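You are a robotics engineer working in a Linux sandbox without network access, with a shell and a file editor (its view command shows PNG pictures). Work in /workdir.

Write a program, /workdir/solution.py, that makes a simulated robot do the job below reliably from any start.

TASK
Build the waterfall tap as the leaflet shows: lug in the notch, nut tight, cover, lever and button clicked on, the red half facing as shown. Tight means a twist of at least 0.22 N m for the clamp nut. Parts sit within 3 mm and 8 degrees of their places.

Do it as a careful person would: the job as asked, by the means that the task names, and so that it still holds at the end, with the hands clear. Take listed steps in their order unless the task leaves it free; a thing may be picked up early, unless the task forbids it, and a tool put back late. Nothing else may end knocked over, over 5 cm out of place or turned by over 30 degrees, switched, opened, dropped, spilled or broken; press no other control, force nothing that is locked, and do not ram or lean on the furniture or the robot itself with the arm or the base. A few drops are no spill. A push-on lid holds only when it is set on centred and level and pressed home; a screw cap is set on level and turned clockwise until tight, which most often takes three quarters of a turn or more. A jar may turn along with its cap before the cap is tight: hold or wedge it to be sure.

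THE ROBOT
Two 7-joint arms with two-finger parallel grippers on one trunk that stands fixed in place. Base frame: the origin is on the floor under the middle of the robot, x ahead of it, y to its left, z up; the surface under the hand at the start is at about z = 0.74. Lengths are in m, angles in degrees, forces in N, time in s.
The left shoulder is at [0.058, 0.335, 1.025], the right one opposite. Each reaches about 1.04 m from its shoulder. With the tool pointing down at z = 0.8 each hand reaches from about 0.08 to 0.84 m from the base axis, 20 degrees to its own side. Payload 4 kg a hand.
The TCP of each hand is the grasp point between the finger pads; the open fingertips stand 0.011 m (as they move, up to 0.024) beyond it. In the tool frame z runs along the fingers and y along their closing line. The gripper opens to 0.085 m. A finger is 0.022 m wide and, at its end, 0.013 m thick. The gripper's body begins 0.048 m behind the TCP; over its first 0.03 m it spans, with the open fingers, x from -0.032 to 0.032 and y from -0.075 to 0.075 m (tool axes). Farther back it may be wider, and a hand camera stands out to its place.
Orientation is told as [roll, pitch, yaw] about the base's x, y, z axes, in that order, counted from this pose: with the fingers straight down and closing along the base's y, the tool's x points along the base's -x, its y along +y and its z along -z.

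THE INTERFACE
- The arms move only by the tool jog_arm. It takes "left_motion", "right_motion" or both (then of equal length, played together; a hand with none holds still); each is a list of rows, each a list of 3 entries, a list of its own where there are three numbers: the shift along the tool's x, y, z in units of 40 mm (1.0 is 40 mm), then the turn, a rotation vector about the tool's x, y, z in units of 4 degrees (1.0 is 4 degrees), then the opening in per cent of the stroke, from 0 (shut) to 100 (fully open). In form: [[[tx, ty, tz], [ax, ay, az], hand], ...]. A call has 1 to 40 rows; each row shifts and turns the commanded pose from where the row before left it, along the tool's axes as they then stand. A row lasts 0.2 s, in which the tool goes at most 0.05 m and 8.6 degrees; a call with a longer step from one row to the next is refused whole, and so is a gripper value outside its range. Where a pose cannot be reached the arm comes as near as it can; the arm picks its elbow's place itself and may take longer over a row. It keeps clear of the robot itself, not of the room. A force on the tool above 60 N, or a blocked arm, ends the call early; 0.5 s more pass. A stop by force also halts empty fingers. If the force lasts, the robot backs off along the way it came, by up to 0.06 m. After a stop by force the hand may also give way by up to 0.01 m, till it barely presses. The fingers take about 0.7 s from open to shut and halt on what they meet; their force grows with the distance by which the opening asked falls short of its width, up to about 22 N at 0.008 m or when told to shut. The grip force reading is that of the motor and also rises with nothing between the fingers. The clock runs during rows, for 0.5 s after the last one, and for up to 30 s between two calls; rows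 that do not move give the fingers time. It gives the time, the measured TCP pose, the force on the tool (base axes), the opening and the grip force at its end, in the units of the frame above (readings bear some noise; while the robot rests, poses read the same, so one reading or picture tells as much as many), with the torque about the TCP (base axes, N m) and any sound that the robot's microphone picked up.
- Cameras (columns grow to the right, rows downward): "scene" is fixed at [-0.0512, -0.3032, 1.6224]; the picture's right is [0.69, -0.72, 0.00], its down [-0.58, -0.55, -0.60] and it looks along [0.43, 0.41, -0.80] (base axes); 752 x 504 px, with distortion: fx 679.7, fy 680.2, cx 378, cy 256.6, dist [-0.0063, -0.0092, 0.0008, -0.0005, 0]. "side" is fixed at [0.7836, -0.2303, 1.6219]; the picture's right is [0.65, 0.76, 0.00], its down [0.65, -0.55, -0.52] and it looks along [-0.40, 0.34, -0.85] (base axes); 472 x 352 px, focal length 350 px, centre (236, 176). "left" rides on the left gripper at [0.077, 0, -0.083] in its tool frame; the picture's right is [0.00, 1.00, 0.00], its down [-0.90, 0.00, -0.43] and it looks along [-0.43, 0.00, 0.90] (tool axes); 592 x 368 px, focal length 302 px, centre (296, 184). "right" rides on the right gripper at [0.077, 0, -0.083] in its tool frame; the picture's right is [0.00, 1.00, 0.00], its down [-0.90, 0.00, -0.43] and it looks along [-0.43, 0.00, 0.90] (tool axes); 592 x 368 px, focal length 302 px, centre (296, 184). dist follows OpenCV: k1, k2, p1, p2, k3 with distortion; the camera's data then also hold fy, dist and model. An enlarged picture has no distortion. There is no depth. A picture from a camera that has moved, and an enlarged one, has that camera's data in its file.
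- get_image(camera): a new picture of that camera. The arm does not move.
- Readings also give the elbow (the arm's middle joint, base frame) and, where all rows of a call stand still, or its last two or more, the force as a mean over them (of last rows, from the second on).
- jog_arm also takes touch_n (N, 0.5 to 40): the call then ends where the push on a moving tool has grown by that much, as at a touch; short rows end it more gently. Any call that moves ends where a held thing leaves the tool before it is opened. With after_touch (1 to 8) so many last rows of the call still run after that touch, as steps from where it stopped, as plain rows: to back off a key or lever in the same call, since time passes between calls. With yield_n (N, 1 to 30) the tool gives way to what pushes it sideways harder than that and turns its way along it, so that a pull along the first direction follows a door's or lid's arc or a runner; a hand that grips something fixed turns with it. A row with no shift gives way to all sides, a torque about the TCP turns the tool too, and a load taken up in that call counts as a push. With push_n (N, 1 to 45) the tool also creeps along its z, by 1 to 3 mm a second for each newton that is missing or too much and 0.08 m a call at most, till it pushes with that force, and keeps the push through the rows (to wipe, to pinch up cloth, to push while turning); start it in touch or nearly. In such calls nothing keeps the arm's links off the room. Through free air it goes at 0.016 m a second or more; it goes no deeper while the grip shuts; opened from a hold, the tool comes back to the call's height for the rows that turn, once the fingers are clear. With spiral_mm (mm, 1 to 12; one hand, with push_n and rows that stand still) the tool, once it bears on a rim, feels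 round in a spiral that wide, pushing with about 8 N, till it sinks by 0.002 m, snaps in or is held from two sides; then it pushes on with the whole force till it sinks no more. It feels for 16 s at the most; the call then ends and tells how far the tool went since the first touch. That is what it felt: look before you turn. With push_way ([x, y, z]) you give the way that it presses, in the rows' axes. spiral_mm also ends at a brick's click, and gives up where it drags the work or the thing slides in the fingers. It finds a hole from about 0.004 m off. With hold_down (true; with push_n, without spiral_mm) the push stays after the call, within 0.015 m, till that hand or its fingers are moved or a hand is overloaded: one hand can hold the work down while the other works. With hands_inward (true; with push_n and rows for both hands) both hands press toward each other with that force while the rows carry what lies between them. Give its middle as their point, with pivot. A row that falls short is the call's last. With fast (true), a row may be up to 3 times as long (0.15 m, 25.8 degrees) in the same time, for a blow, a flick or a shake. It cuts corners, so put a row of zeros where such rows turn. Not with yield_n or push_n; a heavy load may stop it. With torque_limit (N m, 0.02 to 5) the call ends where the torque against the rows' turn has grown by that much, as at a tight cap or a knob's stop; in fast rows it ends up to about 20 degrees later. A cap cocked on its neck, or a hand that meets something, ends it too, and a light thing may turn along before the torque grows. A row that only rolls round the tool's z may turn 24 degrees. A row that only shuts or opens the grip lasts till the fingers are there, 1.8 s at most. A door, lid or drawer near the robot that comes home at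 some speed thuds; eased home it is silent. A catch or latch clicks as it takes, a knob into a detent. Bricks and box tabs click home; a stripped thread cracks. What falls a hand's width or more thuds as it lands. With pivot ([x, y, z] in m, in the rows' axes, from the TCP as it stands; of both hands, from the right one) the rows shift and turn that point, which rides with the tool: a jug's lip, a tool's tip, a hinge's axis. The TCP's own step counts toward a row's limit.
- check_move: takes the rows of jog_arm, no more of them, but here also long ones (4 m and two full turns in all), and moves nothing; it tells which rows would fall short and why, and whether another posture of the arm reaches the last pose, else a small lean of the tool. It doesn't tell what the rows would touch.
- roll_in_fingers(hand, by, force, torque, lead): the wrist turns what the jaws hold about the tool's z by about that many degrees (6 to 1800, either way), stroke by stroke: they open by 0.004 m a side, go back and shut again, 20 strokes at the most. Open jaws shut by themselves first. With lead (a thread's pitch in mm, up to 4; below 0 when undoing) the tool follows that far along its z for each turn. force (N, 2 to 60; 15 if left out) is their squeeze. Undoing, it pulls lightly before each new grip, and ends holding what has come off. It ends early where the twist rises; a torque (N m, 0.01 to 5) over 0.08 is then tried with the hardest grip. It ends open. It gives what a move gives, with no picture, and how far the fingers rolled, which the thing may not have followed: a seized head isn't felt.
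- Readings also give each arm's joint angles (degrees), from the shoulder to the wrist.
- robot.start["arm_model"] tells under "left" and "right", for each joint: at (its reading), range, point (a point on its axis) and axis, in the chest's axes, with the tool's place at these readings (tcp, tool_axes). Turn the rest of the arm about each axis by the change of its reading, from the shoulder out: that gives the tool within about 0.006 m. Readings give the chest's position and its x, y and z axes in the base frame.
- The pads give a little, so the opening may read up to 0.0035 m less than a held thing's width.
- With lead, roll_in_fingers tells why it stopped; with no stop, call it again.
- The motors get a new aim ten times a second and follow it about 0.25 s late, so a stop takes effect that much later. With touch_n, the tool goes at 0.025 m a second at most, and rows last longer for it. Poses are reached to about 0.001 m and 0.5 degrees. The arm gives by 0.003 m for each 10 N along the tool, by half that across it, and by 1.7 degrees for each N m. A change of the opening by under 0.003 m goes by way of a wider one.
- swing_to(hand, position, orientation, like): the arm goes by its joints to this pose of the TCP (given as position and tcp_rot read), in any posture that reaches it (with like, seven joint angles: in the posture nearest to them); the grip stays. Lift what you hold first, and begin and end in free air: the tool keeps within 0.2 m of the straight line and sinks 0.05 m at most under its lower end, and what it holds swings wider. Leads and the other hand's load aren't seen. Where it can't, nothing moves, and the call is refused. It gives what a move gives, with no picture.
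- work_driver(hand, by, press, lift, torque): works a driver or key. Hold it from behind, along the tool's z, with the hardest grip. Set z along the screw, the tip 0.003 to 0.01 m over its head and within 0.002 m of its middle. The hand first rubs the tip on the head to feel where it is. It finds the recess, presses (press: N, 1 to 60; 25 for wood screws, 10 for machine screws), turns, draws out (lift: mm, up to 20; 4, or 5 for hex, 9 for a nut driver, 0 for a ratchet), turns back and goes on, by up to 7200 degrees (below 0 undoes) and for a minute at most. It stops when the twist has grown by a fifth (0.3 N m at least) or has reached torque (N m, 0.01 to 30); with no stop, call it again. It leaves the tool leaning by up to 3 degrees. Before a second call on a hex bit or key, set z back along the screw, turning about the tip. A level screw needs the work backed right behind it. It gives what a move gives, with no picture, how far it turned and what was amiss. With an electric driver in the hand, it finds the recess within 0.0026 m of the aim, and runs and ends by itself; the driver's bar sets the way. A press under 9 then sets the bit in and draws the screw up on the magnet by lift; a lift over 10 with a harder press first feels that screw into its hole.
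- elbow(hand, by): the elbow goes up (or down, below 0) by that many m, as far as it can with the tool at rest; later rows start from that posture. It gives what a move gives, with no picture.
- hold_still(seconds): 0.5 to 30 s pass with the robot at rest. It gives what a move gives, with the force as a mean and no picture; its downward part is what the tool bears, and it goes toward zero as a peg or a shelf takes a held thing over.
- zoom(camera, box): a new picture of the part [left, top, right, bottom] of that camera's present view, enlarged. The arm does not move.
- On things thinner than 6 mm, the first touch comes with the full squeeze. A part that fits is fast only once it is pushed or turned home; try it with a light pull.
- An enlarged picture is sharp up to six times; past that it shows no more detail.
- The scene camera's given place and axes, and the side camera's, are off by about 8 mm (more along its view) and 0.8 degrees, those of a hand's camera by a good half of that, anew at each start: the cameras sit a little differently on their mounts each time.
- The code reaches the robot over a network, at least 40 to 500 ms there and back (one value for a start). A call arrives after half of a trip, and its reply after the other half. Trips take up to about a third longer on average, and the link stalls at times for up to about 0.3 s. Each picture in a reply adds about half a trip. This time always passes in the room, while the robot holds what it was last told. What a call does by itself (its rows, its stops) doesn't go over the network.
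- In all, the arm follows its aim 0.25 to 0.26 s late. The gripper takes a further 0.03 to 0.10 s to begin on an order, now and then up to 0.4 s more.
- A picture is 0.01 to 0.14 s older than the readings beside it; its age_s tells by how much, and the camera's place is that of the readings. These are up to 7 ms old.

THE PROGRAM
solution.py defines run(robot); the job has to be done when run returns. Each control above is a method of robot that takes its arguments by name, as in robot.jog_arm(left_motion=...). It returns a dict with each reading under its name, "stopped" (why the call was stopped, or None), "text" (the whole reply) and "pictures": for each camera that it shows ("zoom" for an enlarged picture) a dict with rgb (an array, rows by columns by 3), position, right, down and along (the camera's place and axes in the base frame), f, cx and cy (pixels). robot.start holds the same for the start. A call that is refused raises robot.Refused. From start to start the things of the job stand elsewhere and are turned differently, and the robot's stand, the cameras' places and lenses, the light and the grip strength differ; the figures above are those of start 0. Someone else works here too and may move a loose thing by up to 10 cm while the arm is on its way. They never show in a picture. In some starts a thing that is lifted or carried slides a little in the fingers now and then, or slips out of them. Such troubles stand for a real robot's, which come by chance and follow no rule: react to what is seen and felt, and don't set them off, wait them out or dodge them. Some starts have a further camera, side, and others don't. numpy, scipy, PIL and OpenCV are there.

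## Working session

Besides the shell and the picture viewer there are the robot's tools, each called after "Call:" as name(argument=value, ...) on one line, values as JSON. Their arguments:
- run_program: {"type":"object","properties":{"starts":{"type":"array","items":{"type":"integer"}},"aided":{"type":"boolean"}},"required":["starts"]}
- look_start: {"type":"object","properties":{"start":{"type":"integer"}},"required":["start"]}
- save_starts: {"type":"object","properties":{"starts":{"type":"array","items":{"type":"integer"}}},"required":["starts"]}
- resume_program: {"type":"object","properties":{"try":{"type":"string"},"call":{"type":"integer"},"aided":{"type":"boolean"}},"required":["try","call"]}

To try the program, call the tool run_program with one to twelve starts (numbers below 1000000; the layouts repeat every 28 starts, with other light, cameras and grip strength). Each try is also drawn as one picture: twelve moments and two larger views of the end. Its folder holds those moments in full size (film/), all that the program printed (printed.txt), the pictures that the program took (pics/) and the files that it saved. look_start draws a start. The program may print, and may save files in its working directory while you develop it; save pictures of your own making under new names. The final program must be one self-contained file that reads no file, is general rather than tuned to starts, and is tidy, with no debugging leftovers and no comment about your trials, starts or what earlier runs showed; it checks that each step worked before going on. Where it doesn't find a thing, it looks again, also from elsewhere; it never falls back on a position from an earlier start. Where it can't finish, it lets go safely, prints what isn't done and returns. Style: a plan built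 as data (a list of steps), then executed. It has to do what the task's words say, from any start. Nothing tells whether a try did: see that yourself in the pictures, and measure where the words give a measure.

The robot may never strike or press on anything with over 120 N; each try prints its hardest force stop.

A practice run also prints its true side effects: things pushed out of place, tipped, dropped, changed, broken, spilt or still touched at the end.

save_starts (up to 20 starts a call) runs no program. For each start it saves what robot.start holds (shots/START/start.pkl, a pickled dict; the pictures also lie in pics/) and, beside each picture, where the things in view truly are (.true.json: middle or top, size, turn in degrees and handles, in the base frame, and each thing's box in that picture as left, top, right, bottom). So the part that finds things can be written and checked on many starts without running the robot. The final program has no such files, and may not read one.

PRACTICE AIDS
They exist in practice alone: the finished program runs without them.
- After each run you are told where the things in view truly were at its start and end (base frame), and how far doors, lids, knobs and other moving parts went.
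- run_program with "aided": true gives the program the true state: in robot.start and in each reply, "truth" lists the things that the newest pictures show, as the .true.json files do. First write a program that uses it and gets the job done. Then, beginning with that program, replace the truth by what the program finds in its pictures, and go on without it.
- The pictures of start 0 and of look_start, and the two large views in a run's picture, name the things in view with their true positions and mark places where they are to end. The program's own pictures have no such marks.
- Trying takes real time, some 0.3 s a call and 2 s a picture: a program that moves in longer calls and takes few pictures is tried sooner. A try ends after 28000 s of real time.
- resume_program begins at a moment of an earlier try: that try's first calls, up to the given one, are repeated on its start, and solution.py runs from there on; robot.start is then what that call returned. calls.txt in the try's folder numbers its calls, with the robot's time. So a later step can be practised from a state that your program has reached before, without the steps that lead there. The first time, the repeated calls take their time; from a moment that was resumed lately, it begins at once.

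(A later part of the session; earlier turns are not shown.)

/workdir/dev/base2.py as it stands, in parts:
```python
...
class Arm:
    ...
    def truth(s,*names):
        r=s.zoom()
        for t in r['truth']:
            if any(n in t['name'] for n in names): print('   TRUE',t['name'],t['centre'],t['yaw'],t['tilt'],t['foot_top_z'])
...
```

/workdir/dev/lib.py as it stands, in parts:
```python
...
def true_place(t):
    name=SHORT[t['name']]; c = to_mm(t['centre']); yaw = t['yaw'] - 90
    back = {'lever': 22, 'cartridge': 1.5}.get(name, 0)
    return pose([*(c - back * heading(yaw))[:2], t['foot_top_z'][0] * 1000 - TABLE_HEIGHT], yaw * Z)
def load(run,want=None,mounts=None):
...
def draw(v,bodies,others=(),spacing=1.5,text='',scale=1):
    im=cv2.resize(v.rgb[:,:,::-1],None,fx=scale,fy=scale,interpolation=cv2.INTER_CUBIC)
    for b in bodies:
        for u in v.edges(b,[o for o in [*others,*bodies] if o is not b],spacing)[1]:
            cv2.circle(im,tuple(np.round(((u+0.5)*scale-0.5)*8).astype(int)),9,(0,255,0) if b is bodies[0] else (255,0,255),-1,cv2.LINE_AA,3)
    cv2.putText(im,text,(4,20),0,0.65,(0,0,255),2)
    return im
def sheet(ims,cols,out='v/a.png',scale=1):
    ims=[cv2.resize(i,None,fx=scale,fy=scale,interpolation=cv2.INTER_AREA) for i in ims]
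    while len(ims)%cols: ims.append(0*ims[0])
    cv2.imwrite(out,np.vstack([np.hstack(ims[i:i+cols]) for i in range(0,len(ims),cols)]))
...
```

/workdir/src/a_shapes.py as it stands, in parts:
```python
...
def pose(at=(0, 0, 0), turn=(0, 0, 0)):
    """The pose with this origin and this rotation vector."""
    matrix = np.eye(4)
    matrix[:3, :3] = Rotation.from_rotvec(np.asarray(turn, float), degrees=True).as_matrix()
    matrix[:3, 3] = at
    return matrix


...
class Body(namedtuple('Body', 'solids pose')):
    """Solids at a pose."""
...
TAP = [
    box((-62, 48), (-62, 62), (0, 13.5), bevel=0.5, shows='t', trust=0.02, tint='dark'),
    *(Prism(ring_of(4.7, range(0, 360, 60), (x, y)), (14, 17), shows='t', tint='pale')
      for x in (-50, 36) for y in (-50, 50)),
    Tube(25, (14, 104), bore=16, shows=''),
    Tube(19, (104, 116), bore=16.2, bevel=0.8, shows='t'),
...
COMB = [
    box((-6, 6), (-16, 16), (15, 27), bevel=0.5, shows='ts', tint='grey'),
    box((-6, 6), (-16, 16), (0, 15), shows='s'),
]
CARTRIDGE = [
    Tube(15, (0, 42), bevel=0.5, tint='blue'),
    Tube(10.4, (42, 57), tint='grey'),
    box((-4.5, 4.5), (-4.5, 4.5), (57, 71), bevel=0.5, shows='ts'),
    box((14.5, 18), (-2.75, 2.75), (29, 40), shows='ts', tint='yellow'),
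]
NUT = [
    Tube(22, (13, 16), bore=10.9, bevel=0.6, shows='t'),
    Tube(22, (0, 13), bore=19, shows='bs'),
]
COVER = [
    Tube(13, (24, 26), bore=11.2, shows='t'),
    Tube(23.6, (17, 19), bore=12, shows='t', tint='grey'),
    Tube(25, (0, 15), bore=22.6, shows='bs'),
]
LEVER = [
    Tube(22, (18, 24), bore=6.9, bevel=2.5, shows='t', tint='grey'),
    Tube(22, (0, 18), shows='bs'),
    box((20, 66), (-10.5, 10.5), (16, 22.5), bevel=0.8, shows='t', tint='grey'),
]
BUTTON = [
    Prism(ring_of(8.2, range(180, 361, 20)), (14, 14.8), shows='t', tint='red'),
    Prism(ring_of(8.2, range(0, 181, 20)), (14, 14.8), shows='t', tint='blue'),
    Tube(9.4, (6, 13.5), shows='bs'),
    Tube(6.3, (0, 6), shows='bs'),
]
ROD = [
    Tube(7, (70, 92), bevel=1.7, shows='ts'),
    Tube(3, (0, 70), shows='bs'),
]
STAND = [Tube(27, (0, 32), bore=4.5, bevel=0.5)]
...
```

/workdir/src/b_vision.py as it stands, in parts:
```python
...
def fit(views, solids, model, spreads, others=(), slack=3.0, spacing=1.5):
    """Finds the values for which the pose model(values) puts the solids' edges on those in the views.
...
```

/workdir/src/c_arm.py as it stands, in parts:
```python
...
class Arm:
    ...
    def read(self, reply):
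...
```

```bash
cd /workdir; cat src/b_vision.py
```

```text
# ---------------------------------------------------------------- pictures

CAMERA_PLACE = np.array([77.0, 0.0, -83.0])
CAMERA_AXES = np.array([[0, 1, 0], [-0.9026, 0, -0.4306], [-0.4306, 0, 0.9026]]).T
FAINT_EDGE = 0.03


def to_mm(position):
    return np.asarray(position, float) * 1000 - TABLE_HEIGHT * Z


def ramp(value, low, high):
    return np.clip((value - low) / (high - low), 0, 1)


def sample(image, uv):
    """The image's values at these pixel positions, of any array shape."""
    flat = uv.reshape(-1, 2).astype(np.float32)
    grid = np.resize(flat, (len(flat) // 1000 + 1, 1000, 2))
    values = cv2.remap(image, grid, None, cv2.INTER_LINEAR, borderMode=cv2.BORDER_REPLICATE)
    return values.reshape(-1, *image.shape[2:])[:len(flat)].reshape(uv.shape[:-1] + image.shape[2:])


def edge_field(image, faint):
    """Edges as vectors at twice the angle of their normals, nearly of unit length where distinct."""
    gx, gy = (cv2.Sobel(image, cv2.CV_32F, *order, scale=1 / 8) for order in ((1, 0), (0, 1)))
    xx, yy, xy = (gx * gx).sum(2), (gy * gy).sum(2), (gx * gy).sum(2)
    return np.dstack([xx - yy, 2 * xy]) / (xx + yy + faint ** 2)[..., None]


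def doubled(normals):
    return np.stack([normals[..., 0] ** 2 - normals[..., 1] ** 2, 2 * normals[..., 0] * normals[..., 1]], -1)


class View:
    """A hand camera's picture. `mount` holds the camera's error on its hand, shared by all its views."""

    def __init__(self, picture, tool, gap, mount):
        self.tool, self.mount = tool, mount
        self.hand = Body(hand_solids(gap), tool)
        told = pose(to_mm(picture['position']))
        told[:3, :3] = Rotation.from_matrix(np.array([picture[k] for k in ('right', 'down', 'along')]).T).as_matrix()
        self.socket = tool @ pose(CAMERA_PLACE)
        self.aim = inverse(self.socket) @ told
        self.focal, self.centre = picture['f'], np.array([picture['cx'], picture['cy']]) - 0.5
        self.image = np.log(cv2.GaussianBlur(picture['rgb'].astype(np.float32), (0, 0), 1.0) + 25)
        self.size = np.array(self.image.shape[1::-1])
        self.field = edge_field(self.image, FAINT_EDGE)
        self.tints = self.find_tints()

    def find_tints(self):
        """How surely each pixel has each tint; grey, yellow and dark are told against the wood."""
        red, green, blue = np.moveaxis(self.image, 2, 0)
        warmth = red - blue
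        wood = (warmth > np.percentile(warmth, 40)) & (green > np.percentile(green, 25))
        r, g, b = np.median(self.image[wood], axis=0)
        return {'red': ramp(red - green - (r - g), 0.2, 0.45),
                'blue': ramp(-warmth, 0.25, 0.5),
                'grey': ramp(r - b - warmth, 0.3 * (r - b), 0.7 * (r - b) + 0.02),
                'yellow': ramp(green - blue - (g - b), 0.05, 0.25),
                'dark': ramp(g - green, 0.15, 0.45) * ramp(r - b - warmth, 0, 0.5 * (r - b) + 0.02),
                'pale': ramp(g - green, 0.6, 0.3)}

    @property
    def camera(self):
        return self.socket @ pose(self.mount[:3], self.mount[3:]) @ self.aim

    def project(self, points):
        local = carry(inverse(self.camera), points)
        return self.centre + self.focal * local[..., :2] / np.maximum(local[..., 2:], 1e-3)

    def scale_at(self, point):
        """Pixels to the mm at this point."""
        return self.focal / np.linalg.norm(point - self.camera[:3, 3])

    def frames(self, uv):
        return ((uv > 2) & (uv < self.size - 3)).all(-1)

    def shows(self, points, bodies):
        """Which points lie in the picture with nothing in front of them."""
        shown = self.frames(self.project(points))
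        shown[shown] = in_sight(points[shown], self.camera[:3, 3], bodies)
        shown[shown] = in_sight(points[shown], self.camera[:3, 3], [self.hand], lambda far: far - SIGHT_STEPS[22:])
        return shown

    def edges(self, body, others, spacing):
        """The body's edges that this view can see: points in its frame, pixels, normals and solids' numbers."""
        eye = carry(inverse(body.pose), self.camera[:3, 3])
        edges = np.vstack([at_height(solid.edges(eye, spacing), i) for i, solid in enumerate(body.solids)])
        edges = edges[self.shows(carry(body.pose, edges[:, :3]), [body, *others])]
        uv = self.project(carry(body.pose, edges[:, :3]))
        ways = self.project(carry(body.pose, edges[:, :3] + edges[:, 3:6])) - uv
        broadside = np.linalg.norm(ways, axis=1) > 0.3 * self.scale_at(body.pose[:3, 3])
        return edges[broadside, :3], uv[broadside], unit(ways[broadside, ::-1] * [1, -1]), edges[broadside, 6].astype(int)


SIGHT_STEPS = np.r_[0.8, 1.5, 2.5, np.arange(4, 40, 2), np.arange(40, 170, 4)]


def in_sight(points, eye, bodies, depths=lambda far: SIGHT_STEPS):
    far = np.linalg.norm(eye - points, axis=1, keepdims=True)
    rays = points[:, None] + unit(eye - points)[:, None] * np.maximum(depths(far), 0)[..., None]
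    free = np.ones(len(points), bool)
    for body in bodies:
        free[free] = body.distance(rays[free]).min(axis=1, initial=1) > -0.15
    return free


# ---------------------------------------------------------------- searching the table

class Chart:
    """A part of the table as several views show it from above, at any height."""

    def __init__(self, views, low, high, cell):
        self.cell, self.low = cell, np.array(low, float)
        self.grid = np.stack(np.meshgrid(*(np.arange(a, b, cell) for a, b in zip(low, high))), -1)
        self.views, self.layers = views, {}
        self.sources = [self.prepare(view) for view in views]

    def prepare(self, view):
        """The view's edges and tints, smoothed to the cell's size, and where the hand hides nothing."""
        clear = np.zeros(view.size[::-1], np.float32)
        clear[3:-3, 3:-3] = 1
        for solid in view.hand.solids[:9]:
            outline = view.project(carry(view.tool, solid.skin(12)))
            cv2.fillConvexPoly(clear, cv2.convexHull(np.clip(outline, -3e3, 3e3).astype(np.int32)), 0)
        blur = 0.4 * self.cell * view.focal / view.camera[2, 3]
        maps = np.dstack([view.image, *view.tints.values()])
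        return cv2.GaussianBlur(maps, (0, 0), blur), cv2.erode(clear, np.ones((9, 9)))

    def layer(self, height):
        """The mean over the views of the edge field and of the tints at this height."""
        if height not in self.layers:
            total, count = 0, 0
            points = np.dstack([self.grid, np.full(self.grid.shape[:2], height)])
            for view, (maps, clear) in zip(self.views, self.sources):
                uv = view.project(points).astype(np.float32)
                weight = cv2.remap(clear, uv, None, cv2.INTER_NEAREST)[..., None]
                flat = np.dstack([cv2.remap(maps[..., i:i + 3].copy(), uv, None, cv2.INTER_LINEAR) for i in (0, 3, 6)])
                field = cv2.GaussianBlur(edge_field(flat[..., :3].copy(), 0.09), (0, 0), 0.6)
                total, count = total + weight * np.dstack([field, flat[..., 3:]]), count + weight
            mean = np.moveaxis(total / np.maximum(count, 1), 2, 0)
            self.layers[height] = dict(zip(('cos', 'sin', *self.views[0].tints), np.ascontiguousarray(mean)))
        return self.layers[height]

    def pattern(self, body):
        """What the body looks like from above: level edges, and points of each tint."""
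        eye = body.pose[:3, 3] + 3000 * Z
        edges = np.vstack([s.edges(carry(inverse(body.pose), eye), self.cell) for s in body.solids])
        points, ways = carry(body.pose, edges[:, :3]), edges[:, 3:] @ body.pose[:3, :3].T
        keep = (np.abs(ways[:, 2]) < 0.7) & (points[:, 2] > 2) & in_sight(points, eye, [body])
        patches = {}
        for solid in filter(lambda s: s.tint, body.solids):
            skin = carry(body.pose, solid.skin(1.5 * self.cell, inset=0.5))
            patches.setdefault(solid.tint, []).extend(skin[body.distance(skin + 1.5 * Z) > 1])
        patches = {tint: np.array(skin)[in_sight(np.array(skin), eye, [body])] for tint, skin in patches.items() if skin}
        return points[keep], unit(ways[keep]), {tint: skin for tint, skin in patches.items() if len(skin)}

    def respond(self, points, name, weights):
        """For every cell, the weighted mean of one map over these points placed there."""
        total = np.zeros(self.grid.shape[:2], np.float32)
        heights = np.round(points[:, 2] / 3) * 3
        cells = np.round(points[:, :2] / self.cell).astype(int)
        half = np.abs(cells).max()
        for height in np.unique(heights):
            kernel = np.zeros((2 * half + 1, 2 * half + 1), np.float32)
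            level = heights == height
            np.add.at(kernel, tuple((cells[level] + half).T[::-1]), weights[level] / len(points))
            total += cv2.filter2D(self.layer(height)[name], -1, kernel, borderType=cv2.BORDER_CONSTANT)
        return total

    def search(self, body, yaws, allowed=None, count=4):
        """The likeliest poses of a body that rests as given, turned by any of these yaws."""
        points, ways, patches = self.pattern(body)
        scores = []
        for yaw in yaws:
            spin = pose(turn=yaw * Z)
            wanted = -doubled(carry(spin, ways))
            edge = sum(self.respond(carry(spin, points), name, wanted[:, i]) for i, name in enumerate(('cos', 'sin')))
            tints = [self.respond(carry(spin, skin), tint, np.ones(len(skin))) for tint, skin in patches.items()]
            scores.append(edge * (0.25 + 0.75 * np.mean(tints, axis=0)) if tints else edge)
        best, which = np.max(scores, axis=0), np.argmax(scores, axis=0)
        if allowed is not None:
            best[~allowed] = -1
        found = []
        for _ in range(count):
            cell = np.unravel_index(best.argmax(), best.shape)
            found.append((best[cell], pose([*self.grid[cell], 0], yaws[which[cell]] * Z) @ body.pose))
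            best[np.linalg.norm(self.grid - self.grid[cell], axis=2) < 15] = -1
        return found


# ---------------------------------------------------------------- fitting

def common_shift(view, uv, normals, reach):
    """The shift in pixels that brings most of these edges onto the picture's edges."""
    stride = max(1.0, reach / 14)
    field = cv2.GaussianBlur(view.field, (0, 0), 0.6 * stride)
    span = np.arange(-reach, reach + stride / 2, stride)
    shifts = np.stack(np.meshgrid(span, span), -1).reshape(-1, 2)
    agreement = (sample(field, uv + shifts[:, None]) * doubled(normals)).sum(2).mean(1)
    return shifts[np.argmax(agreement * (1 - 0.1 * (shifts ** 2).sum(1) / reach ** 2))]


def nearest_edges(view, uv, normals, reach):
    """How far along its normal each edge lies in the picture, and how distinct it is there."""
    span = np.arange(-np.ceil(reach) - 2, np.ceil(reach) + 3)
    lines = uv[:, None] + normals[:, None] * span[:, None]
    sideways = normals[:, None, ::-1] * [1, -1]
    profile = np.mean([sample(view.image, lines + k * sideways) for k in (-2, 0, 2)], axis=0)
    slope = np.linalg.norm(profile[:, 2:] - profile[:, :-2], axis=2) / 2
    before, here, after = slope[:, :-2], slope[:, 1:-1], slope[:, 2:]
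    strength = here ** 2 / (here ** 2 + FAINT_EDGE ** 2)
    merit = strength * here ** 0.3 * np.exp(-(span[2:-2] / reach) ** 2) * (here >= before) * (here >= after)
    pick = np.arange(len(uv)), merit.argmax(1)
    fraction = (after - before)[pick] / (2 * (2 * here - before - after)[pick] + 1e-9)
    return span[2:-2][pick[1]] + np.clip(fraction, -0.5, 0.5), strength[pick] * (merit[pick] > 0)


def fit(views, solids, model, spreads, others=(), slack=3.0, spacing=1.5):
    """Finds the values for which the pose model(values) puts the solids' edges on those in the views.

    The values start at zero and are expected within `spreads`; the edges may lie `slack` mm off.
    The whole outline is shifted into place first, then each solid's, then each bit of edge.
    """
    spreads = np.asarray(spreads, float)
    values = np.zeros(len(spreads))
    stages = [('whole', slack)] + [('solid', r) for r in (5.0, 3.0, 2.0) if r < slack / 3]
    for grain, reach in stages + [('edge', r) for r in (1.6, 1.2, 0.9, 0.7, 0.5, 0.5)]:
        body = Body(solids, model(values))
        marks = []
        for view in views:
            points, uv, normals, owners = view.edges(body, others, spacing)
            scale = view.scale_at(body.pose[:3, 3])
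            if len(points) < 8:
                continue
            if grain == 'edge':
                offsets, weights = nearest_edges(view, uv, normals, max(2.0, reach * scale))
                weights = 4 * weights * np.array([solid.trust for solid in solids])[owners]
            else:
                offsets, weights = np.zeros((2, len(uv)))
                for group in [owners == i for i in set(owners)] if grain == 'solid' else [owners >= 0]:
                    offsets[group] = normals[group] @ common_shift(view, uv[group], normals[group], reach * scale)
                    weights[group] = min(1.0, 30 / group.sum()) * (group.sum() >= 8)
            marks.append((view, points, uv + offsets[:, None] * normals, normals / scale, weights))
        if not marks:
            break

        def misses(trial):
            place = model(trial)
            return np.concatenate([((view.project(carry(place, points)) - goal) * normals).sum(1)
                                   for view, points, goal, normals, _ in marks])

        for _ in range(2):
            miss = misses(values)
            slopes = np.column_stack([misses(values + step) - miss for step in 0.01 * np.eye(len(values))]) / 0.01
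            change = np.zeros(len(values))
            for _ in range(6):
                weights = np.concatenate([mark[4] for mark in marks]) / (1 + ((miss + slopes @ change) / (0.4 * reach)) ** 2)
                change = -np.linalg.solve(slopes.T * weights @ slopes + np.diag(spreads ** -2),
                                          slopes.T * weights @ miss + values / spreads ** 2)
            values = values + change
    return model(values)


def likeness(views, body, others=()):
    """How well the views agree with the body where it is, from 0 to 1: edges in place, and tints."""
    edges, tints = [], {}
    for view in views:
        points, uv, normals, _ = view.edges(body, others, 1.5)
        if len(points):
            reach = max(1.0, 0.5 * view.scale_at(body.pose[:3, 3]))
            lines = uv[:, None] + normals[:, None] * np.linspace(-reach, reach, 5)[:, None]
            edges.extend((sample(view.field, lines) * doubled(normals)[:, None]).sum(2).max(1))
        for solid in filter(lambda s: s.tint, body.solids):
            skin = carry(body.pose, solid.skin(3.0, inset=0.7))
            skin = skin[view.shows(skin, [body, *others])]
            tints.setdefault(solid.tint, []).extend(sample(view.tints[solid.tint], view.project(skin)))
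    if len(edges) < 12:
        return 0.0
    tints = [np.mean(values) for values in tints.values() if len(values) > 3]
    return float(np.mean(edges) * (0.5 + 0.5 * np.mean(tints) if tints else 1))
```

```bash
cd /workdir; cat src/c_arm.py src/y_debug.py; cat dev/collect1.py dev/lib.py dev/t2.py dev/build.py
```

```text
# ---------------------------------------------------------------- the arms

STRAIGHT_DOWN = pose(turn=180 * Y)
STROKE = 85.0
WRIST_BACK = 309.5
ARM_LENGTH = (290.0, 715.0)


class Setback(Exception):
    """A step went wrong in a way that another attempt may mend."""


def tool_pose(at, yaw, lean=(0, 0, 0)):
    """The tool pointing down, turned by yaw, then leant by a level rotation vector."""
    return pose(at, lean) @ pose(turn=yaw * Z) @ STRAIGHT_DOWN


def yaw_and_lean(tool):
    lean = unit(np.cross(-Z, tool[:3, 2])) * angle_between(-Z, tool[:3, 2])
    return bearing(-(pose(turn=-lean) @ tool)[:3, 0]), lean


def raised(place, by):
    return pose(by * Z) @ place


class Arm:
    """One arm with its gripper and camera. `tool` is its measured pose, `aim` the commanded one."""

    def __init__(self, robot, side):
        self.robot, self.side = robot, side
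        self.outward = 1 if side == 'left' else -1
        chest, axes = robot.start['chest position'], np.array(robot.start['chest axes'])
        self.shoulder = to_mm(chest + robot.start['arm_model'][side]['point'][1] @ axes)
        self.mount = np.zeros(6)
        self.read(robot.start)
        self.aim, self.opening = self.tool, min(self.gap, STROKE)

    def read(self, reply):
        self.reply = reply
        self.tool = pose(to_mm(reply[self.side + '_position']))
        turn = Rotation.from_euler('xyz', reply[self.side + '_tcp_rot'], degrees=True)
        self.tool[:3, :3] = turn.as_matrix() @ STRAIGHT_DOWN[:3, :3]
        self.gap = 1000 * reply[self.side + '_grip_width']
        self.force = np.array(reply[self.side + '_wrist_force'])
        self.last_joint = reply[self.side + '_joint angles'][6]
        trace(self, reply)  #DBG

    # What the arm can reach

    def to_wrist(self, tool):
        return carry(tool, -WRIST_BACK * Z) - self.shoulder

    def easy_yaw(self, tool):
        """The yaw at which the last joint is in the middle of its range."""
        return bearing(self.to_wrist(tool)) + 180 - 12 * self.outward

    def twist(self, tool):
        """How far the pose turns the last joint from the middle of its range."""
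        return (yaw_and_lean(tool)[0] - self.easy_yaw(tool) + 180) % 360 - 180

    def reaches(self, tool):
        return ARM_LENGTH[0] < np.linalg.norm(self.to_wrist(tool)) < ARM_LENGTH[1] and abs(self.twist(tool)) < 155

    def nearest_yaw(self, at, yaw):
        """The yaw nearest to this one that the arm takes with ease at a place."""
        upright = tool_pose(at, yaw)
        return self.easy_yaw(upright) + np.clip(self.twist(upright), -145, 145)

    # Moving

    def jog(self, path, **options):
        """Runs through these poses, one to a row, and tells why the arm stopped early, if it did."""
        for first in range(0, len(path), 40):
            rows = []
            for goal in path[first:first + 40]:
                step = inverse(self.aim) @ goal
                rows.append([(step[:3, 3] / 40).tolist(), (turn_of(step) / 4).tolist(), 100 * self.opening / STROKE])
                self.aim = goal
            self.read(self.robot.jog_arm(**{self.side + '_motion': rows}, **options))
            astray = np.linalg.norm(self.tool[:3, 3] - self.aim[:3, 3]) > 15
            if self.reply['stopped'] or astray or 'push_n' in options:
                self.aim = self.tool
                return self.reply['stopped'] or ('the arm fell short' if astray and 'push_n' not in options else None)
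        return None

    def route(self, goals, stride):
        """Rows from the aim through these poses, turning the way that the last joint allows."""
        yaw, lean = yaw_and_lean(self.aim)
        yaw += 360 * round((self.easy_yaw(self.aim) - self.outward * self.last_joint - yaw) / 360)
        here, path = np.r_[self.aim[:3, 3], yaw, lean], []
        for goal in goals:
            there = np.r_[goal[:3, 3], self.easy_yaw(goal) + self.twist(goal), yaw_and_lean(goal)[1]]
            if angle_between(goal[:3, 0], tool_pose(here[:3], here[3], here[4:])[:3, 0]) < 20 and abs(here[3] - there[3]) > 300:
                there[3] += 360 * np.sign(here[3] - there[3]) * (np.linalg.norm((there - here)[:2]) < 60)
            change = there - here
            rows = max(np.linalg.norm(change[:3]) / stride, (abs(change[3]) + np.linalg.norm(change[4:])) / 8)
            for share in np.linspace(0, 1, int(np.ceil(rows - 0.01)) + 1)[1:]:
                now = here + share * change
                path.append(tool_pose(now[:3], now[3], now[4:]))
            here = there
        return path

    def move(self, *goals, stride=35.0, **options):
        """Goes through these poses and comes to rest at the last."""
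        stopped = self.jog(self.route(goals, stride) + [goals[-1]] * 3, **options)
        if stopped:
            raise Setback(stopped)

    def travel(self, goal, level):
        """Rises till the TCP is at this level, goes across and comes down to the goal."""
        lifted = [raised(place, max(0.0, level - place[2, 3])) for place in (self.aim, goal)]
        self.move(*lifted, goal)

    def set_opening(self, opening):
        self.opening = float(np.clip(opening, 0, STROKE))
        return self.jog([self.aim])

    # Looking

    def viewpoint(self, target, distance, twist, slant, lean=(0, 0, 0)):
        """A tool pose from which the camera sees the target `slant` degrees off the tool's axis."""
        sight = CAMERA_PLACE + distance * heading(90 + slant)[[0, 2, 1]]
        toward_shoulder = unit(np.cross(Z, self.shoulder - target))
        for extra in range(0, 50, 4):
            leaning = lean + extra * toward_shoulder
            tool = tool_pose(target, self.easy_yaw(tool_pose(target, 0, leaning)) + twist, leaning) @ pose(-sight)
            if np.linalg.norm(self.to_wrist(tool)) < ARM_LENGTH[1] - 10:
                break
        return tool

    def look(self, target=None, radius=None):
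        """A picture of all that is in view, or an enlarged one of a ball round the target."""
        if target is None:
            reply = self.robot.get_image(camera=self.side)
        else:
            lens = self.robot.start['pictures'][self.side]
            size = np.array(lens['rgb'].shape[1::-1])
            socket = self.tool @ pose(CAMERA_PLACE) @ pose(self.mount[:3], self.mount[3:])
            local = carry(inverse(socket), target) @ CAMERA_AXES
            middle = (lens['cx'], lens['cy']) + lens['f'] * local[:2] / local[2]
            half = size / 2 * np.clip(2 * lens['f'] * radius / local[2] / size[1], 1 / 6, 1)
            middle = np.clip(middle, half, size - half)
            reply = self.robot.zoom(camera=self.side, box=[int(round(v)) for v in (*(middle - half), *(middle + half))])
        record(self, reply)  #DBG
        return View(reply['pictures'][self.side if target is None else 'zoom'], self.tool, self.gap, self.mount)


import pickle, time
DBG = dict(log=[], tag='', truth={}, elbow=[], t0=time.time(), verbose=False, n=0)
SHORT = {'flow comb': 'comb', 'tap cartridge': 'cartridge', 'pop-up rod': 'rod', 'clamp nut': 'nut', 'dome cover': 'cover',
         'mixer lever': 'lever', 'red and blue index button': 'button', 'rod stand': 'stand', 'leaflet': 'leaflet'}
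def note_truth(reply):
    for t in reply.get('truth') or []:
        if t['name'] in SHORT: DBG['truth'][SHORT[t['name']]] = dict(t, time=DBG.get('time',0))
def trace(arm, reply):
    note_truth(reply)
    DBG['time'] = reply['time_s']
    DBG['elbow'].append((reply['time_s'], arm.side, reply[arm.side + '_elbow'], reply[arm.side + '_joint angles'], arm.tool[:3, 3].round(), round(arm.twist(arm.tool))))
    known = ('time_s', 'left_', 'right_', 'chest', 'left joints', 'right joints', 'stopped in', 'picture', 'truth', 'zoom')
    extra = ' | '.join(x for x in reply.get('text', '').split('\n') if x and not x.startswith(known))
    if DBG['verbose'] or reply.get('stopped') or 'heard' in extra:
        if not reply.get('pictures'):
            print(f"    [{reply['time_s']:.0f}] {DBG['tag']} {arm.side[0]} {arm.tool[:3,3].round(1)} F{arm.force} gap {arm.gap:.1f} | {(reply.get('stopped') or '').split('; the commanded')[0]} | {extra[:300]}")
def record(arm, reply):
    (name, pic), = reply['pictures'].items(); note_truth(reply)
    DBG['log'].append(dict(tag=DBG['tag'], side=arm.side, name=name, pic={k: v for k, v in pic.items() if k != 'rgb'}, png=cv2.imencode('.png', pic['rgb'])[1],
                           tool=arm.tool.copy(), gap=arm.gap, mount=arm.mount.copy(), truth=reply.get('truth'), time=DBG['time']))
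def tag(text): DBG['tag'] = text
def dump(**extra):
    pickle.dump(dict(log=DBG['log'], elbow=DBG['elbow'], **extra), open('log.pkl', 'wb'))
    e = [x for x in DBG['elbow'] if x[1] == 'left']
    print('sim', DBG['time'], 'real', round(time.time() - DBG['t0']), 'pictures', len(DBG['log']), 'calls', len(DBG['elbow']), 'max left elbow y', max(x[2][1] for x in e), 'start', e[0][2][1])
def true_place(name):
    t = DBG['truth'][name]; c = to_mm(t['centre']); yaw = t['yaw'] - 90
    back = {'lever': 22, 'cartridge': 1.5}.get(name, 0)
    return pose([*(c - back * heading(yaw))[:2], t['foot_top_z'][0] * 1000 - TABLE_HEIGHT], yaw * Z)


def run(robot):
    arms = [Arm(robot, s) for s in ('left', 'right')]
    views = []
    def survey(x, y, dy, d):
        for a in arms:
            at = np.array([x, y + dy * a.outward, 0.0])
            lean = 22 * np.cross(Z, -X)
            tool = tool_pose(at, 180, lean) @ pose(-CAMERA_PLACE - d * CAMERA_AXES[:, 2])
            print(a.reaches(tool), end=' ')
            a.travel(tool, 200); views.append(a.look())
    def park(a):
        at = np.array([260, tap[1, 3] + 310 * a.outward, 300])
        a.travel(tool_pose(at, a.nearest_yaw(at, yaw_and_lean(a.aim)[0])), 260)
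    try:
        tag('survey'); survey(490, 0, 160, 460)
        found = [Chart([v], (250, -300), (800, 300), 3.0).search(Body(TAP, pose()), np.arange(150, 211, 6), count=1)[0] for v in views]
        tap = max(found, key=lambda f: f[0])[1]; print([(round(float(s), 2), T[:2, 3]) for s, T in found])
        survey(tap[0, 3] + 70, tap[1, 3], 170, 350); survey(tap[0, 3] - 100, tap[1, 3], 170, 350)
        park(arms[1])
        for a in arms:
            tag('cal'); target = carry(tap, (-5, 0, 35))
            side = unit((a.shoulder - target) * [1, 1, 0]); toward = np.cross(Z, side)
            for d, tw, sl, lean in ((270, -125, 17, 0 * Z), (300, -60, 20, 22 * toward + 12 * side), (390, 0, 14, 0 * Z), (290, 60, 28, -16 * side), (260, 125, 17, 0 * Z)):
                a.travel(a.viewpoint(target, d, tw * a.outward, sl, lean), 190); a.look(target, 85)
            names = [n for n in ('comb', 'cartridge', 'nut', 'cover', 'lever', 'button', 'rod') if n in DBG['truth'] and (true_place(n)[1, 3] > tap[1, 3]) == (a.side == 'left')]
            for k, (tw, d, sl) in enumerate(((70, 280, 12), (-50, 270, 28))):
                for n in names:
                    tag(f'{n} {k}'); P = true_place(n)
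                    target = carry(P, {'lever': (22, 0, 15), 'rod': (0, 0, 50), 'cartridge': (0, 0, 40)}.get(n, (0, 0, 12)))
                    a.travel(a.viewpoint(target, d, tw * a.outward, sl), 170); a.look(target, {'lever': 52, 'rod': 45}.get(n, 36))
            park(a)
    finally:
        dump(tap=tap)
import pickle,time,sys,glob,json,os
exec(''.join(open(f'/workdir/src/{n}.py').read() for n in ('a_shapes','b_vision','c_arm')))
SHORT = {'flow comb': 'comb', 'tap cartridge': 'cartridge', 'pop-up rod': 'rod', 'clamp nut': 'nut', 'dome cover': 'cover',
         'mixer lever': 'lever', 'red and blue index button': 'button', 'rod stand': 'stand', 'leaflet': 'leaflet'}
def true_place(t):
    name=SHORT[t['name']]; c = to_mm(t['centre']); yaw = t['yaw'] - 90
    back = {'lever': 22, 'cartridge': 1.5}.get(name, 0)
    return pose([*(c - back * heading(yaw))[:2], t['foot_top_z'][0] * 1000 - TABLE_HEIGHT], yaw * Z)
def load(run,want=None,mounts=None):
    D=pickle.load(open(f'{run}/log.pkl','rb'))
    mounts=mounts or {'left':np.zeros(6),'right':np.zeros(6)}; V=[]
    truth={}
    for i,l in enumerate(D['log']):
        for t in l['truth'] or []:
            if t['name'] in SHORT: truth[SHORT[t['name']]]=t
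        if want and not want(l['tag']): continue
        pic=dict(l['pic'],rgb=cv2.imdecode(l['png'],1))
        v=View(pic,l['tool'],l['gap'],mounts[l['side']]); v.tag=l['tag']; v.side=l['side']; v.rgb=pic['rgb']; v.truth=dict(truth); v.index=i; v.logged_mount=l['mount']; V.append(v)
    D['truth']=truth
    return D,V,mounts
def draw(v,bodies,others=(),spacing=1.5,text='',scale=1):
    im=cv2.resize(v.rgb[:,:,::-1],None,fx=scale,fy=scale,interpolation=cv2.INTER_CUBIC)
    for b in bodies:
        for u in v.edges(b,[o for o in [*others,*bodies] if o is not b],spacing)[1]:
            cv2.circle(im,tuple(np.round(((u+0.5)*scale-0.5)*8).astype(int)),9,(0,255,0) if b is bodies[0] else (255,0,255),-1,cv2.LINE_AA,3)
    cv2.putText(im,text,(4,20),0,0.65,(0,0,255),2)
    return im
def sheet(ims,cols,out='v/a.png',scale=1):
    ims=[cv2.resize(i,None,fx=scale,fy=scale,interpolation=cv2.INTER_AREA) for i in ims]
    while len(ims)%cols: ims.append(0*ims[0])
    cv2.imwrite(out,np.vstack([np.hstack(ims[i:i+cols]) for i in range(0,len(ims),cols)]))
def runs(n): return sorted(glob.glob(f'runs/{n}_start*'),key=lambda r:int(r.split('start')[1]))
np.set_printoptions(precision=2,suppress=True,linewidth=200)
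exec(open('dev/lib.py').read())
def calib(V,M,tap,zs=3,verbose=False):
    def model(x):
        M['left'][:],M['right'][:]=x[4:10],x[10:]
        return pose(x[:3])@tap@pose(turn=x[3]*Z)
    return fit(V,TAP,model,[20,20,zs,5]+2*[8,8,8,1,1,1],slack=16,spacing=1.2)
def one(r):
    D,V,M=load(r,lambda t:t=='cal'); t=time.time()
    T=calib(V,M,D['tap'])
    print(r[9:],T[:3,3],round(bearing(T[:3,0])%360,2),M['left'],M['right'],np.array([likeness([v],Body(TAP,T)) for v in V]),round(time.time()-t,1),flush=True)
    return r,(T,M)
if __name__=='__main__':
  from multiprocessing import Pool
  cv2.setNumThreads(1)
  out=dict(Pool(2).map(one,runs(sys.argv[1]),1)); pickle.dump(out,open(f'dev/cal{sys.argv[1]}.pkl','wb'))
import sys,glob,re
def build(parts,out,debug=False):
    s=''.join(open(p).read() for p in parts)
    if not debug: s=''.join(l for l in s.splitlines(True) if '#DBG' not in l)
    open(out,'w').write(s)
if __name__=='__main__':
    out=sys.argv[1]; dbg=sys.argv[2]=='dbg'
    build(sys.argv[3:],out,dbg)
```

```bash
cd /workdir; cat dev/scan2.py; for f in t4 t5 t6 t7; do echo "== $f"; cat dev/$f.py; done; ls shots | head -50; ls shots/0 shots/0/pics 2>/dev/null; cat start0/pics/000_scene.true.json 2>/dev/null | head -60
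```

```text
exec(open('dev/lib.py').read())
from scipy.ndimage import maximum_filter
def response(v,P,W,ok):
    uv=v.project(P); n=unit((v.project(P+0.1*W)-uv)[...,::-1]*[1,-1])
    g=np.linalg.norm(sample(v.image,uv+0.5*n)-sample(v.image,uv-0.5*n),axis=-1); t=n[...,::-1]*[1,-1]
    gt=np.linalg.norm(sample(v.image,uv+0.5*t)-sample(v.image,uv-0.5*t),axis=-1)
    return np.sqrt(np.clip(g-gt,0,None))*ok
def peaks(S,a,b,k=6,size=9):
    idx=np.argwhere(S==maximum_filter(S,size)); idx=sorted(idx,key=lambda i:-S[tuple(i)])[:k]
    return ' '.join(f'(z{a[i]:.1f} {b[j]:.1f}: {S[i,j]:.3f})' for i,j in idx)
def rings(items,zs,rs,at=(0,0),arc=(0,360)):
    A=np.radians(steps_between(*arc,(arc[1]-arc[0])/36)); ZZ,RR,AA=np.meshgrid(zs,rs,A,indexing='ij'); S=0
    P=np.stack([at[0]+RR*np.cos(AA),at[1]+RR*np.sin(AA),ZZ],-1); W=np.stack([-np.sin(AA),np.cos(AA),0*AA],-1)
    for v,T in items: Q=carry(T,P); S=S+response(v,Q,W@T[:3,:3].T,v.frames(v.project(Q))).mean(2)
    return S/len(items)
def lines(items,zs,es,ts,axis):
    ZZ,EE,TT=np.meshgrid(zs,es,ts,indexing='ij'); S=0
    P=np.stack([TT,EE,ZZ] if axis=='x' else [EE,TT,ZZ],-1); W=0*P+(X if axis=='x' else Y)
    for v,T in items: Q=carry(T,P); S=S+response(v,Q,W@T[:3,:3].T,v.frames(v.project(Q))).mean(2)
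    return S/len(items)
ar=lambda a,b,s=0.2:np.arange(a,b,s)
if __name__=='__main__':
    C=pickle.load(open('dev/cal019.pkl','rb')); items=[]
    for r in list(C)[:7]:
        T,M=C[r]; D,V,M=load(r,lambda t:t=='cal',M)
        for v in V: v.tints=v.field=None; items.append((v,T))
    def L(name,zs,es,ts,axis): print(name,peaks(lines(items,zs,es,ts,axis),zs,es,4))
    def Rg(name,zs,rs,**k): print(name,peaks(rings(items,zs,rs,**k),zs,rs,5))
    L('plate y+',ar(-3,18),ar(58,65),ar(-55,40,4),'x'); L('plate y-',ar(-3,18),ar(-65,-58),ar(-55,40,4),'x')
    L('plate back',ar(-3,18),ar(-65,-58),ar(-55,55,4),'y'); L('plate front',ar(-3,18),ar(44,52),np.r_[ar(-58,-35,2),ar(35,58,2)],'y')
    Rg('collar',ar(112,120),ar(13,21)); Rg('body',ar(98,108),ar(21,27))
    for x in (-42.4,-42,-41.6): Rg(f'guide{x}',ar(48,56),ar(2,10),at=(x,0))
    L('wall+',ar(55,80),ar(14,22),ar(40,115,4),'x'); L('wall-',ar(55,80),ar(-22,-14),ar(40,115,4),'x'); L('tip',ar(55,80),ar(118,128),ar(-14,14,2),'y')
    L('ribs',ar(70,80),ar(60,90),np.r_[ar(-16,-13.5,0.5),ar(13.8,16.2,0.5)],'y')
    L('bolt',ar(14,20),ar(44,56),np.r_[ar(-51.5,-48.4,0.5),ar(34.5,37.6,0.5)],'x')
== t4
exec(open('dev/lib.py').read())
for r in ['runs/017_start16','runs/017_start1']:
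    D,V,M=load(r,lambda t:t in('cal','survey'))
    for v in V:
        A=np.eye(4);A[:3,:3]=CAMERA_AXES
        print(v.side[0],v.tag,v.aim[:3,3],turn_of(inverse(A)@v.aim))
== t5
exec(open('dev/lib.py').read())
C=pickle.load(open('dev/cal019.pkl','rb'))
F=[(TAP[i],np.r_[TAP[i].corners.mean(0),16.6]) for i in range(1,5)]+[(TAP[6],np.array([0,0,115.]))]
def one(r):
    T,M=C[r]; D,V,M=load(r,lambda t:t=='cal',M); obs=[]
    for n,v in enumerate(V):
        A=v.camera[:3,:3]
        for j,(s,c) in enumerate(F):
            full=len(s.edges(Z*500,1.0)); got=len(v.edges(Body([s],T),[Body(TAP,T)],1.0)[0])
            if got<0.85*full: continue
            P=fit([v],[s],lambda x:pose(A[:,0]*x[0]+A[:,1]*x[1])@T,[3,3],[Body(TAP,T)] if 0 else [],slack=3,spacing=1.0)
            uv=v.project(carry(P,c)); d=(v.aim[:3,:3]@np.r_[(uv-v.centre)/v.focal,1])@CAMERA_AXES
            obs.append((v.side,n,j,v.socket@pose(v.aim[:3,3]),d[:2]/d[2],likeness([v],Body([s],P))))
    return r,(T,M,obs)
from multiprocessing import Pool
cv2.setNumThreads(1)
pickle.dump(dict(Pool(2).map(one,list(C),1)),open('dev/obs019.pkl','wb'))
== t6
exec(open('dev/lib.py').read())
from scipy.optimize import least_squares
O=pickle.load(open('dev/obs019.pkl','rb'))
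F=np.array([np.r_[TAP[i].corners.mean(0),16.6] for i in range(1,5)]+[[0,0,115.]])
names=['f','cx','cy','k1','asp','collar']
def ba(r,side,free,show=False):
    T,M,obs=O[r]; obs=[o for o in obs if o[0]==side]
    def res(x):
        e=dict.fromkeys(names,0); e.update(zip(free,x[10:]))
        P=pose(x[:3])@T@pose(turn=x[3]*Z); out=[]
        for _,n,j,S,d,l in obs:
            q=carry(inverse(S@pose(x[4:7],x[7:10])),carry(P,F[j]+(j==4)*e['collar']*Z))@CAMERA_AXES
            u=q[:2]/q[2]; u=u*(1+0.01*e['f']+0.01*e['k1']*(u@u))*[1,1+0.01*e['asp']]+0.01*np.array([e['cx'],e['cy']])
            out.append((u-d)*q[2])
        return np.concatenate(out)
    s=least_squares(res,np.zeros(10+len(free)),loss='soft_l1',f_scale=0.2)
    if show: print(r[9:],side[0],(T[:3,3]+s.x[:3]),round(bearing(T[:3,0])%360+s.x[3],2),s.x[4:],round(np.sqrt(np.mean(s.fun**2)),3))
    return np.sqrt(np.mean(s.fun**2))
for free in ([],['f'],['f','collar'],['f','k1'],['f','cx','cy'],['f','asp'],['f','k1','cx','cy']):
    print(free,np.array([ba(r,s,free) for r in O for s in ('left','right')]))
for r in O:
    for s in ('left','right'): ba(r,s,sys.argv[1:],True)
== t7
exec(open('dev/lib.py').read())
from scipy.optimize import least_squares
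from scipy.sparse import lil_matrix
O=pickle.load(open('dev/obs019.pkl','rb')); R=list(O)
F=np.array([np.r_[TAP[i].corners.mean(0),16.6] for i in range(1,5)]+[[0,0,115.]])
G=6;K=15
rows=[(i,o) for i,r in enumerate(R) for o in O[r][2]]
idx=np.array([i for i,o in rows]); side=np.array([o[0]=='right' for i,o in rows]).astype(int); J=np.array([o[2] for i,o in rows]); N=np.array([o[1] for i,o in rows])
Si=np.array([inverse(o[3]) for i,o in rows]); Dd=np.array([o[4] for i,o in rows])
def res(x,usef):
    f=F.copy(); f[:2,0]+=x[0]; f[2:4,0]+=x[1]; f[:4,1]+=np.sign(f[:4,1])*x[2]; f[:4,2]+=x[3]; f[4,2]+=x[4]
    y=x[G:].reshape(-1,K)
    P=np.array([pose([*y[i,:2],-O[r][0][2,3]])@O[r][0]@pose(turn=y[i,2]*Z) for i,r in enumerate(R)])
    Mi=np.array([[inverse(pose(y[i,3+6*s:6+6*s],y[i,6+6*s:9+6*s])) for s in (0,1)] for i in range(len(R))])
    q=np.einsum('nij,nj->ni',Mi[idx,side]@Si@P[idx],np.c_[f[J],np.ones(len(J))])[:,:3]@CAMERA_AXES
    return ((q[:,:2]/q[:,2:]*(1+0.01*x[5]*usef)-Dd)*q[:,2:]).ravel()
for usef in (0,1):
    s=least_squares(res,np.zeros(G+K*len(R)),args=(usef,),loss='soft_l1',f_scale=0.2,max_nfev=30)
    print('geom',s.x[:G],'rms',np.sqrt(np.mean(s.fun**2)))
    y=s.x[G:].reshape(-1,K); e=s.fun.reshape(-1,2)
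    if usef==0:
        for i,r in enumerate(R): print(r[9:],O[r][0][:2,3]+y[i,:2],round(bearing(O[r][0][:3,0])%360+y[i,2],2),y[i,3:])
    for n in range(10): print(n,'bolts',e[(N==n)&(J<4)].mean(0),e[(N==n)&(J<4)].std(0),'collar',e[(N==n)&(J==4)].mean(0),e[(N==n)&(J==4)].std(0))
0
1
10
11
12
13
14
15
16
17
18
19
2
20
21
22
23
24
25
26
27
3
4
5
6
7
8
9
shots/0:
pics
start.pkl

shots/0/pics:
000_left.json
000_left.png
000_left.true.json
000_right.json
000_right.png
000_right.true.json
000_scene.json
000_scene.png
000_scene.true.json
000_side.json
000_side.png
000_side.true.json
```

View /workdir/start0/pics/000_scene.png

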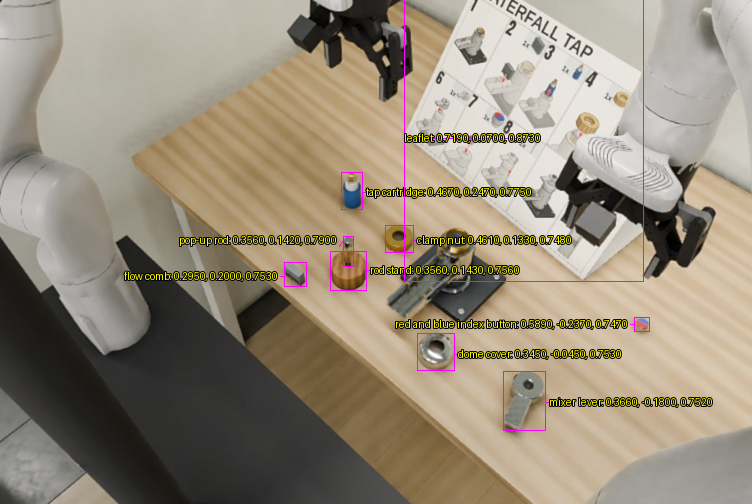

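```bash
cd /workdir; export OMP_NUM_THREADS=1 OPENBLAS_NUM_THREADS=1; python3 dev/t2.py 017; cat > dev/p1.py <<'E'
exec(open('dev/lib.py').read())
MODELS=dict(comb=COMB,cartridge=CARTRIDGE,nut=NUT,cover=COVER,lever=LEVER,button=BUTTON,rod=ROD)
C=pickle.load(open('dev/cal019.pkl','rb'))
name=sys.argv[1]; ims=[]
for r in list(C)[int(sys.argv[2]):int(sys.argv[3])]:
    T,M=C[r]; D,V,M=load(r,lambda t:t.startswith(name),M)
    if not V: continue
    P=true_place(V[0].truth[name])
    oth=[Body(TAP,T)]+([Body(STAND,true_place(V[0].truth['stand']))] if name=='rod' else [])
    for v in V:
        ims.append(draw(v,[Body(MODELS[name],P)],oth,text=r[9:],spacing=2.5))
sheet(ims,3,scale=0.9)
E
python3 dev/p1.py comb 0 3
```

```text
start0 [454.97  19.47  -0.56] 180.08 [ 0.19  3.73 -2.38 -0.32  0.39 -0.17] [ 0.05  1.51 -1.62 -0.58  0.41  0.24] [0.8  0.82 0.82 0.81 0.83 0.81 0.75 0.75 0.73 0.85] 9.7
start1 [454.88  19.41  -1.2 ] 180.48 [ 1.86 -1.94  3.75 -0.16  0.36 -0.55] [-4.59 -6.41 12.64  0.17 -0.07 -0.81] [0.82 0.8  0.81 0.84 0.83 0.79 0.77 0.81 0.72 0.63] 10.7
start3 [404.92 -29.95   0.02] 179.98 [-0.87 -3.03  3.2  -0.03  0.56 -0.09] [ 2.41 -3.89 -3.62 -0.05 -0.39 -0.28] [0.81 0.83 0.85 0.86 0.85 0.81 0.76 0.82 0.74 0.83] 9.0
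start2 [504.38  19.7   -0.08] 179.99 [-2.43 -3.38  3.52 -0.26 -0.15  0.05] [ 2.47 -4.6   6.2   0.3   0.03  0.08] [0.75 0.77 0.8  0.8  0.8  0.77 0.73 0.79 0.71 0.77] 10.2
start7 [455.03  19.67  -0.08] 180.03 [-0.42 -4.7   3.48  0.26 -0.39 -0.03] [ 1.49  2.52  0.61  0.59 -0.29 -0.36] [0.78 0.8  0.83 0.83 0.82 0.81 0.74 0.83 0.73 0.81] 9.3
start8 [ 405.08 -130.62   -0.07] 180.1 [-6.38 -3.05  0.49  0.14 -0.18  0.09] [ 0.61 -5.14 -3.34  0.08 -0.01 -0.23] [0.81 0.84 0.85 0.85 0.85 0.83 0.74 0.85 0.76 0.85] 9.4
start16 [655.06 -80.58  -0.54] 180.04 [ 3.67  4.92  2.93 -0.13  0.25  0.47] [-1.47 -0.12 -1.42  0.21  0.46 -0.37] [0.81 0.82 0.88 0.84 0.77 0.83 0.7  0.84 0.75 0.84] 8.0
start10 [404.5   19.5    0.31] 179.91 [ 3.12 -0.27 -2.63  0.26  0.5  -0.16] [ 2.24 -0.   -5.41  0.03  0.48  0.3 ] [0.81 0.81 0.84 0.82 0.85 0.82 0.78 0.82 0.75 0.82] 8.4
start17 [455.01 -79.84   0.16] 179.95 [-4.5   0.46  3.43  0.11 -0.28  0.1 ] [ 7.17 -0.96 -7.33 -0.03  0.02 -0.35] [0.79 0.78 0.79 0.74 0.77 0.8  0.69 0.79 0.67 0.78] 7.6
start19 [555.4   20.14   0.15] 179.9 [ 3.3  -2.42 -4.05  0.2  -0.55 -0.52] [-0.13  1.72  5.62  0.69  0.29  0.35] [0.81 0.83 0.85 0.84 0.8  0.79 0.73 0.85 0.72 0.84] 8.2
start23 [554.41  19.71   0.2 ] 180.14 [ 4.27  6.27 -3.27 -0.47 -0.21  0.16] [-3.54 -2.65 -0.34 -0.46  0.31 -0.3 ] [0.81 0.83 0.84 0.84 0.8  0.81 0.78 0.82 0.73 0.82] 7.2
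start22 [405.45 -79.84   0.31] 179.97 [ 1.06  3.54  4.09 -0.37  0.17  0.16] [ 0.28 -1.38 -4.42 -0.28 -0.28  0.18] [0.76 0.75 0.82 0.8  0.78 0.76 0.68 0.81 0.7  0.81] 7.7
```

View /workdir/v/a.png

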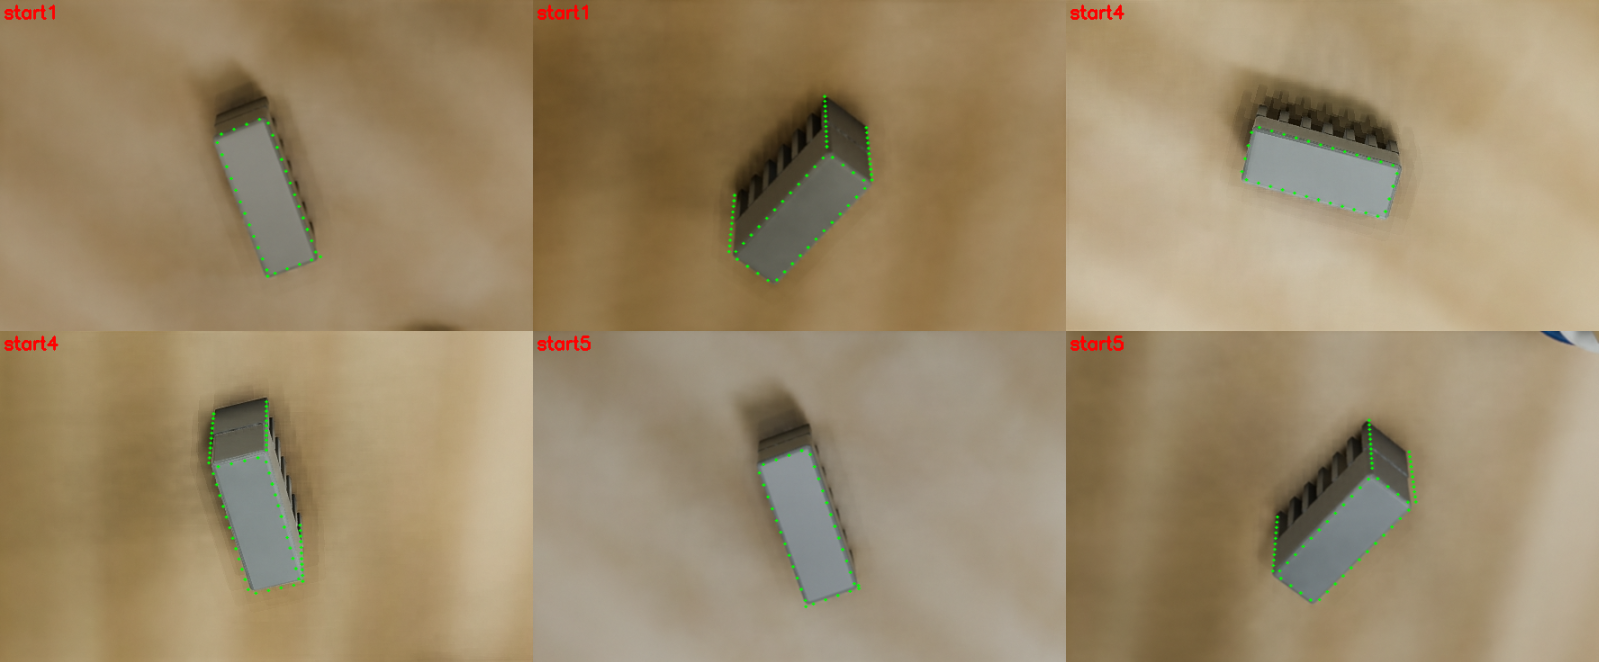

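```bash
cd /workdir; export OMP_NUM_THREADS=1 OPENBLAS_NUM_THREADS=1; cat > dev/p1.py <<'E'
exec(open('dev/lib.py').read())
MODELS=dict(comb=COMB,cartridge=CARTRIDGE,nut=NUT,cover=COVER,lever=LEVER,button=BUTTON,rod=ROD)
C=pickle.load(open('dev/cal019.pkl','rb'))
ims=[]
for name in sys.argv[1].split(','):
  for r in [list(C)[int(i)] for i in sys.argv[2].split(',')]:
    T,M=C[r]; D,V,M=load(r,lambda t:t.startswith(name),M)
    if not V: continue
    P=true_place(V[0].truth[name])
    oth=[Body(TAP,T)]+([Body(STAND,true_place(V[0].truth['stand']))] if name=='rod' else [])
    P=fit(V,MODELS[name],lambda x:pose([x[0],x[1],0])@P@pose(turn=x[2]*Z),[2,2,2],oth,slack=2)
    for v in V:
        ims.append(draw(v,[Body(MODELS[name],P)],oth,text=r[9:],spacing=2.5)[:,100:-100])
sheet(ims,4,scale=1)
E
python3 dev/p1.py cartridge,nut,cover 0,1
```

```text
(no output)
```

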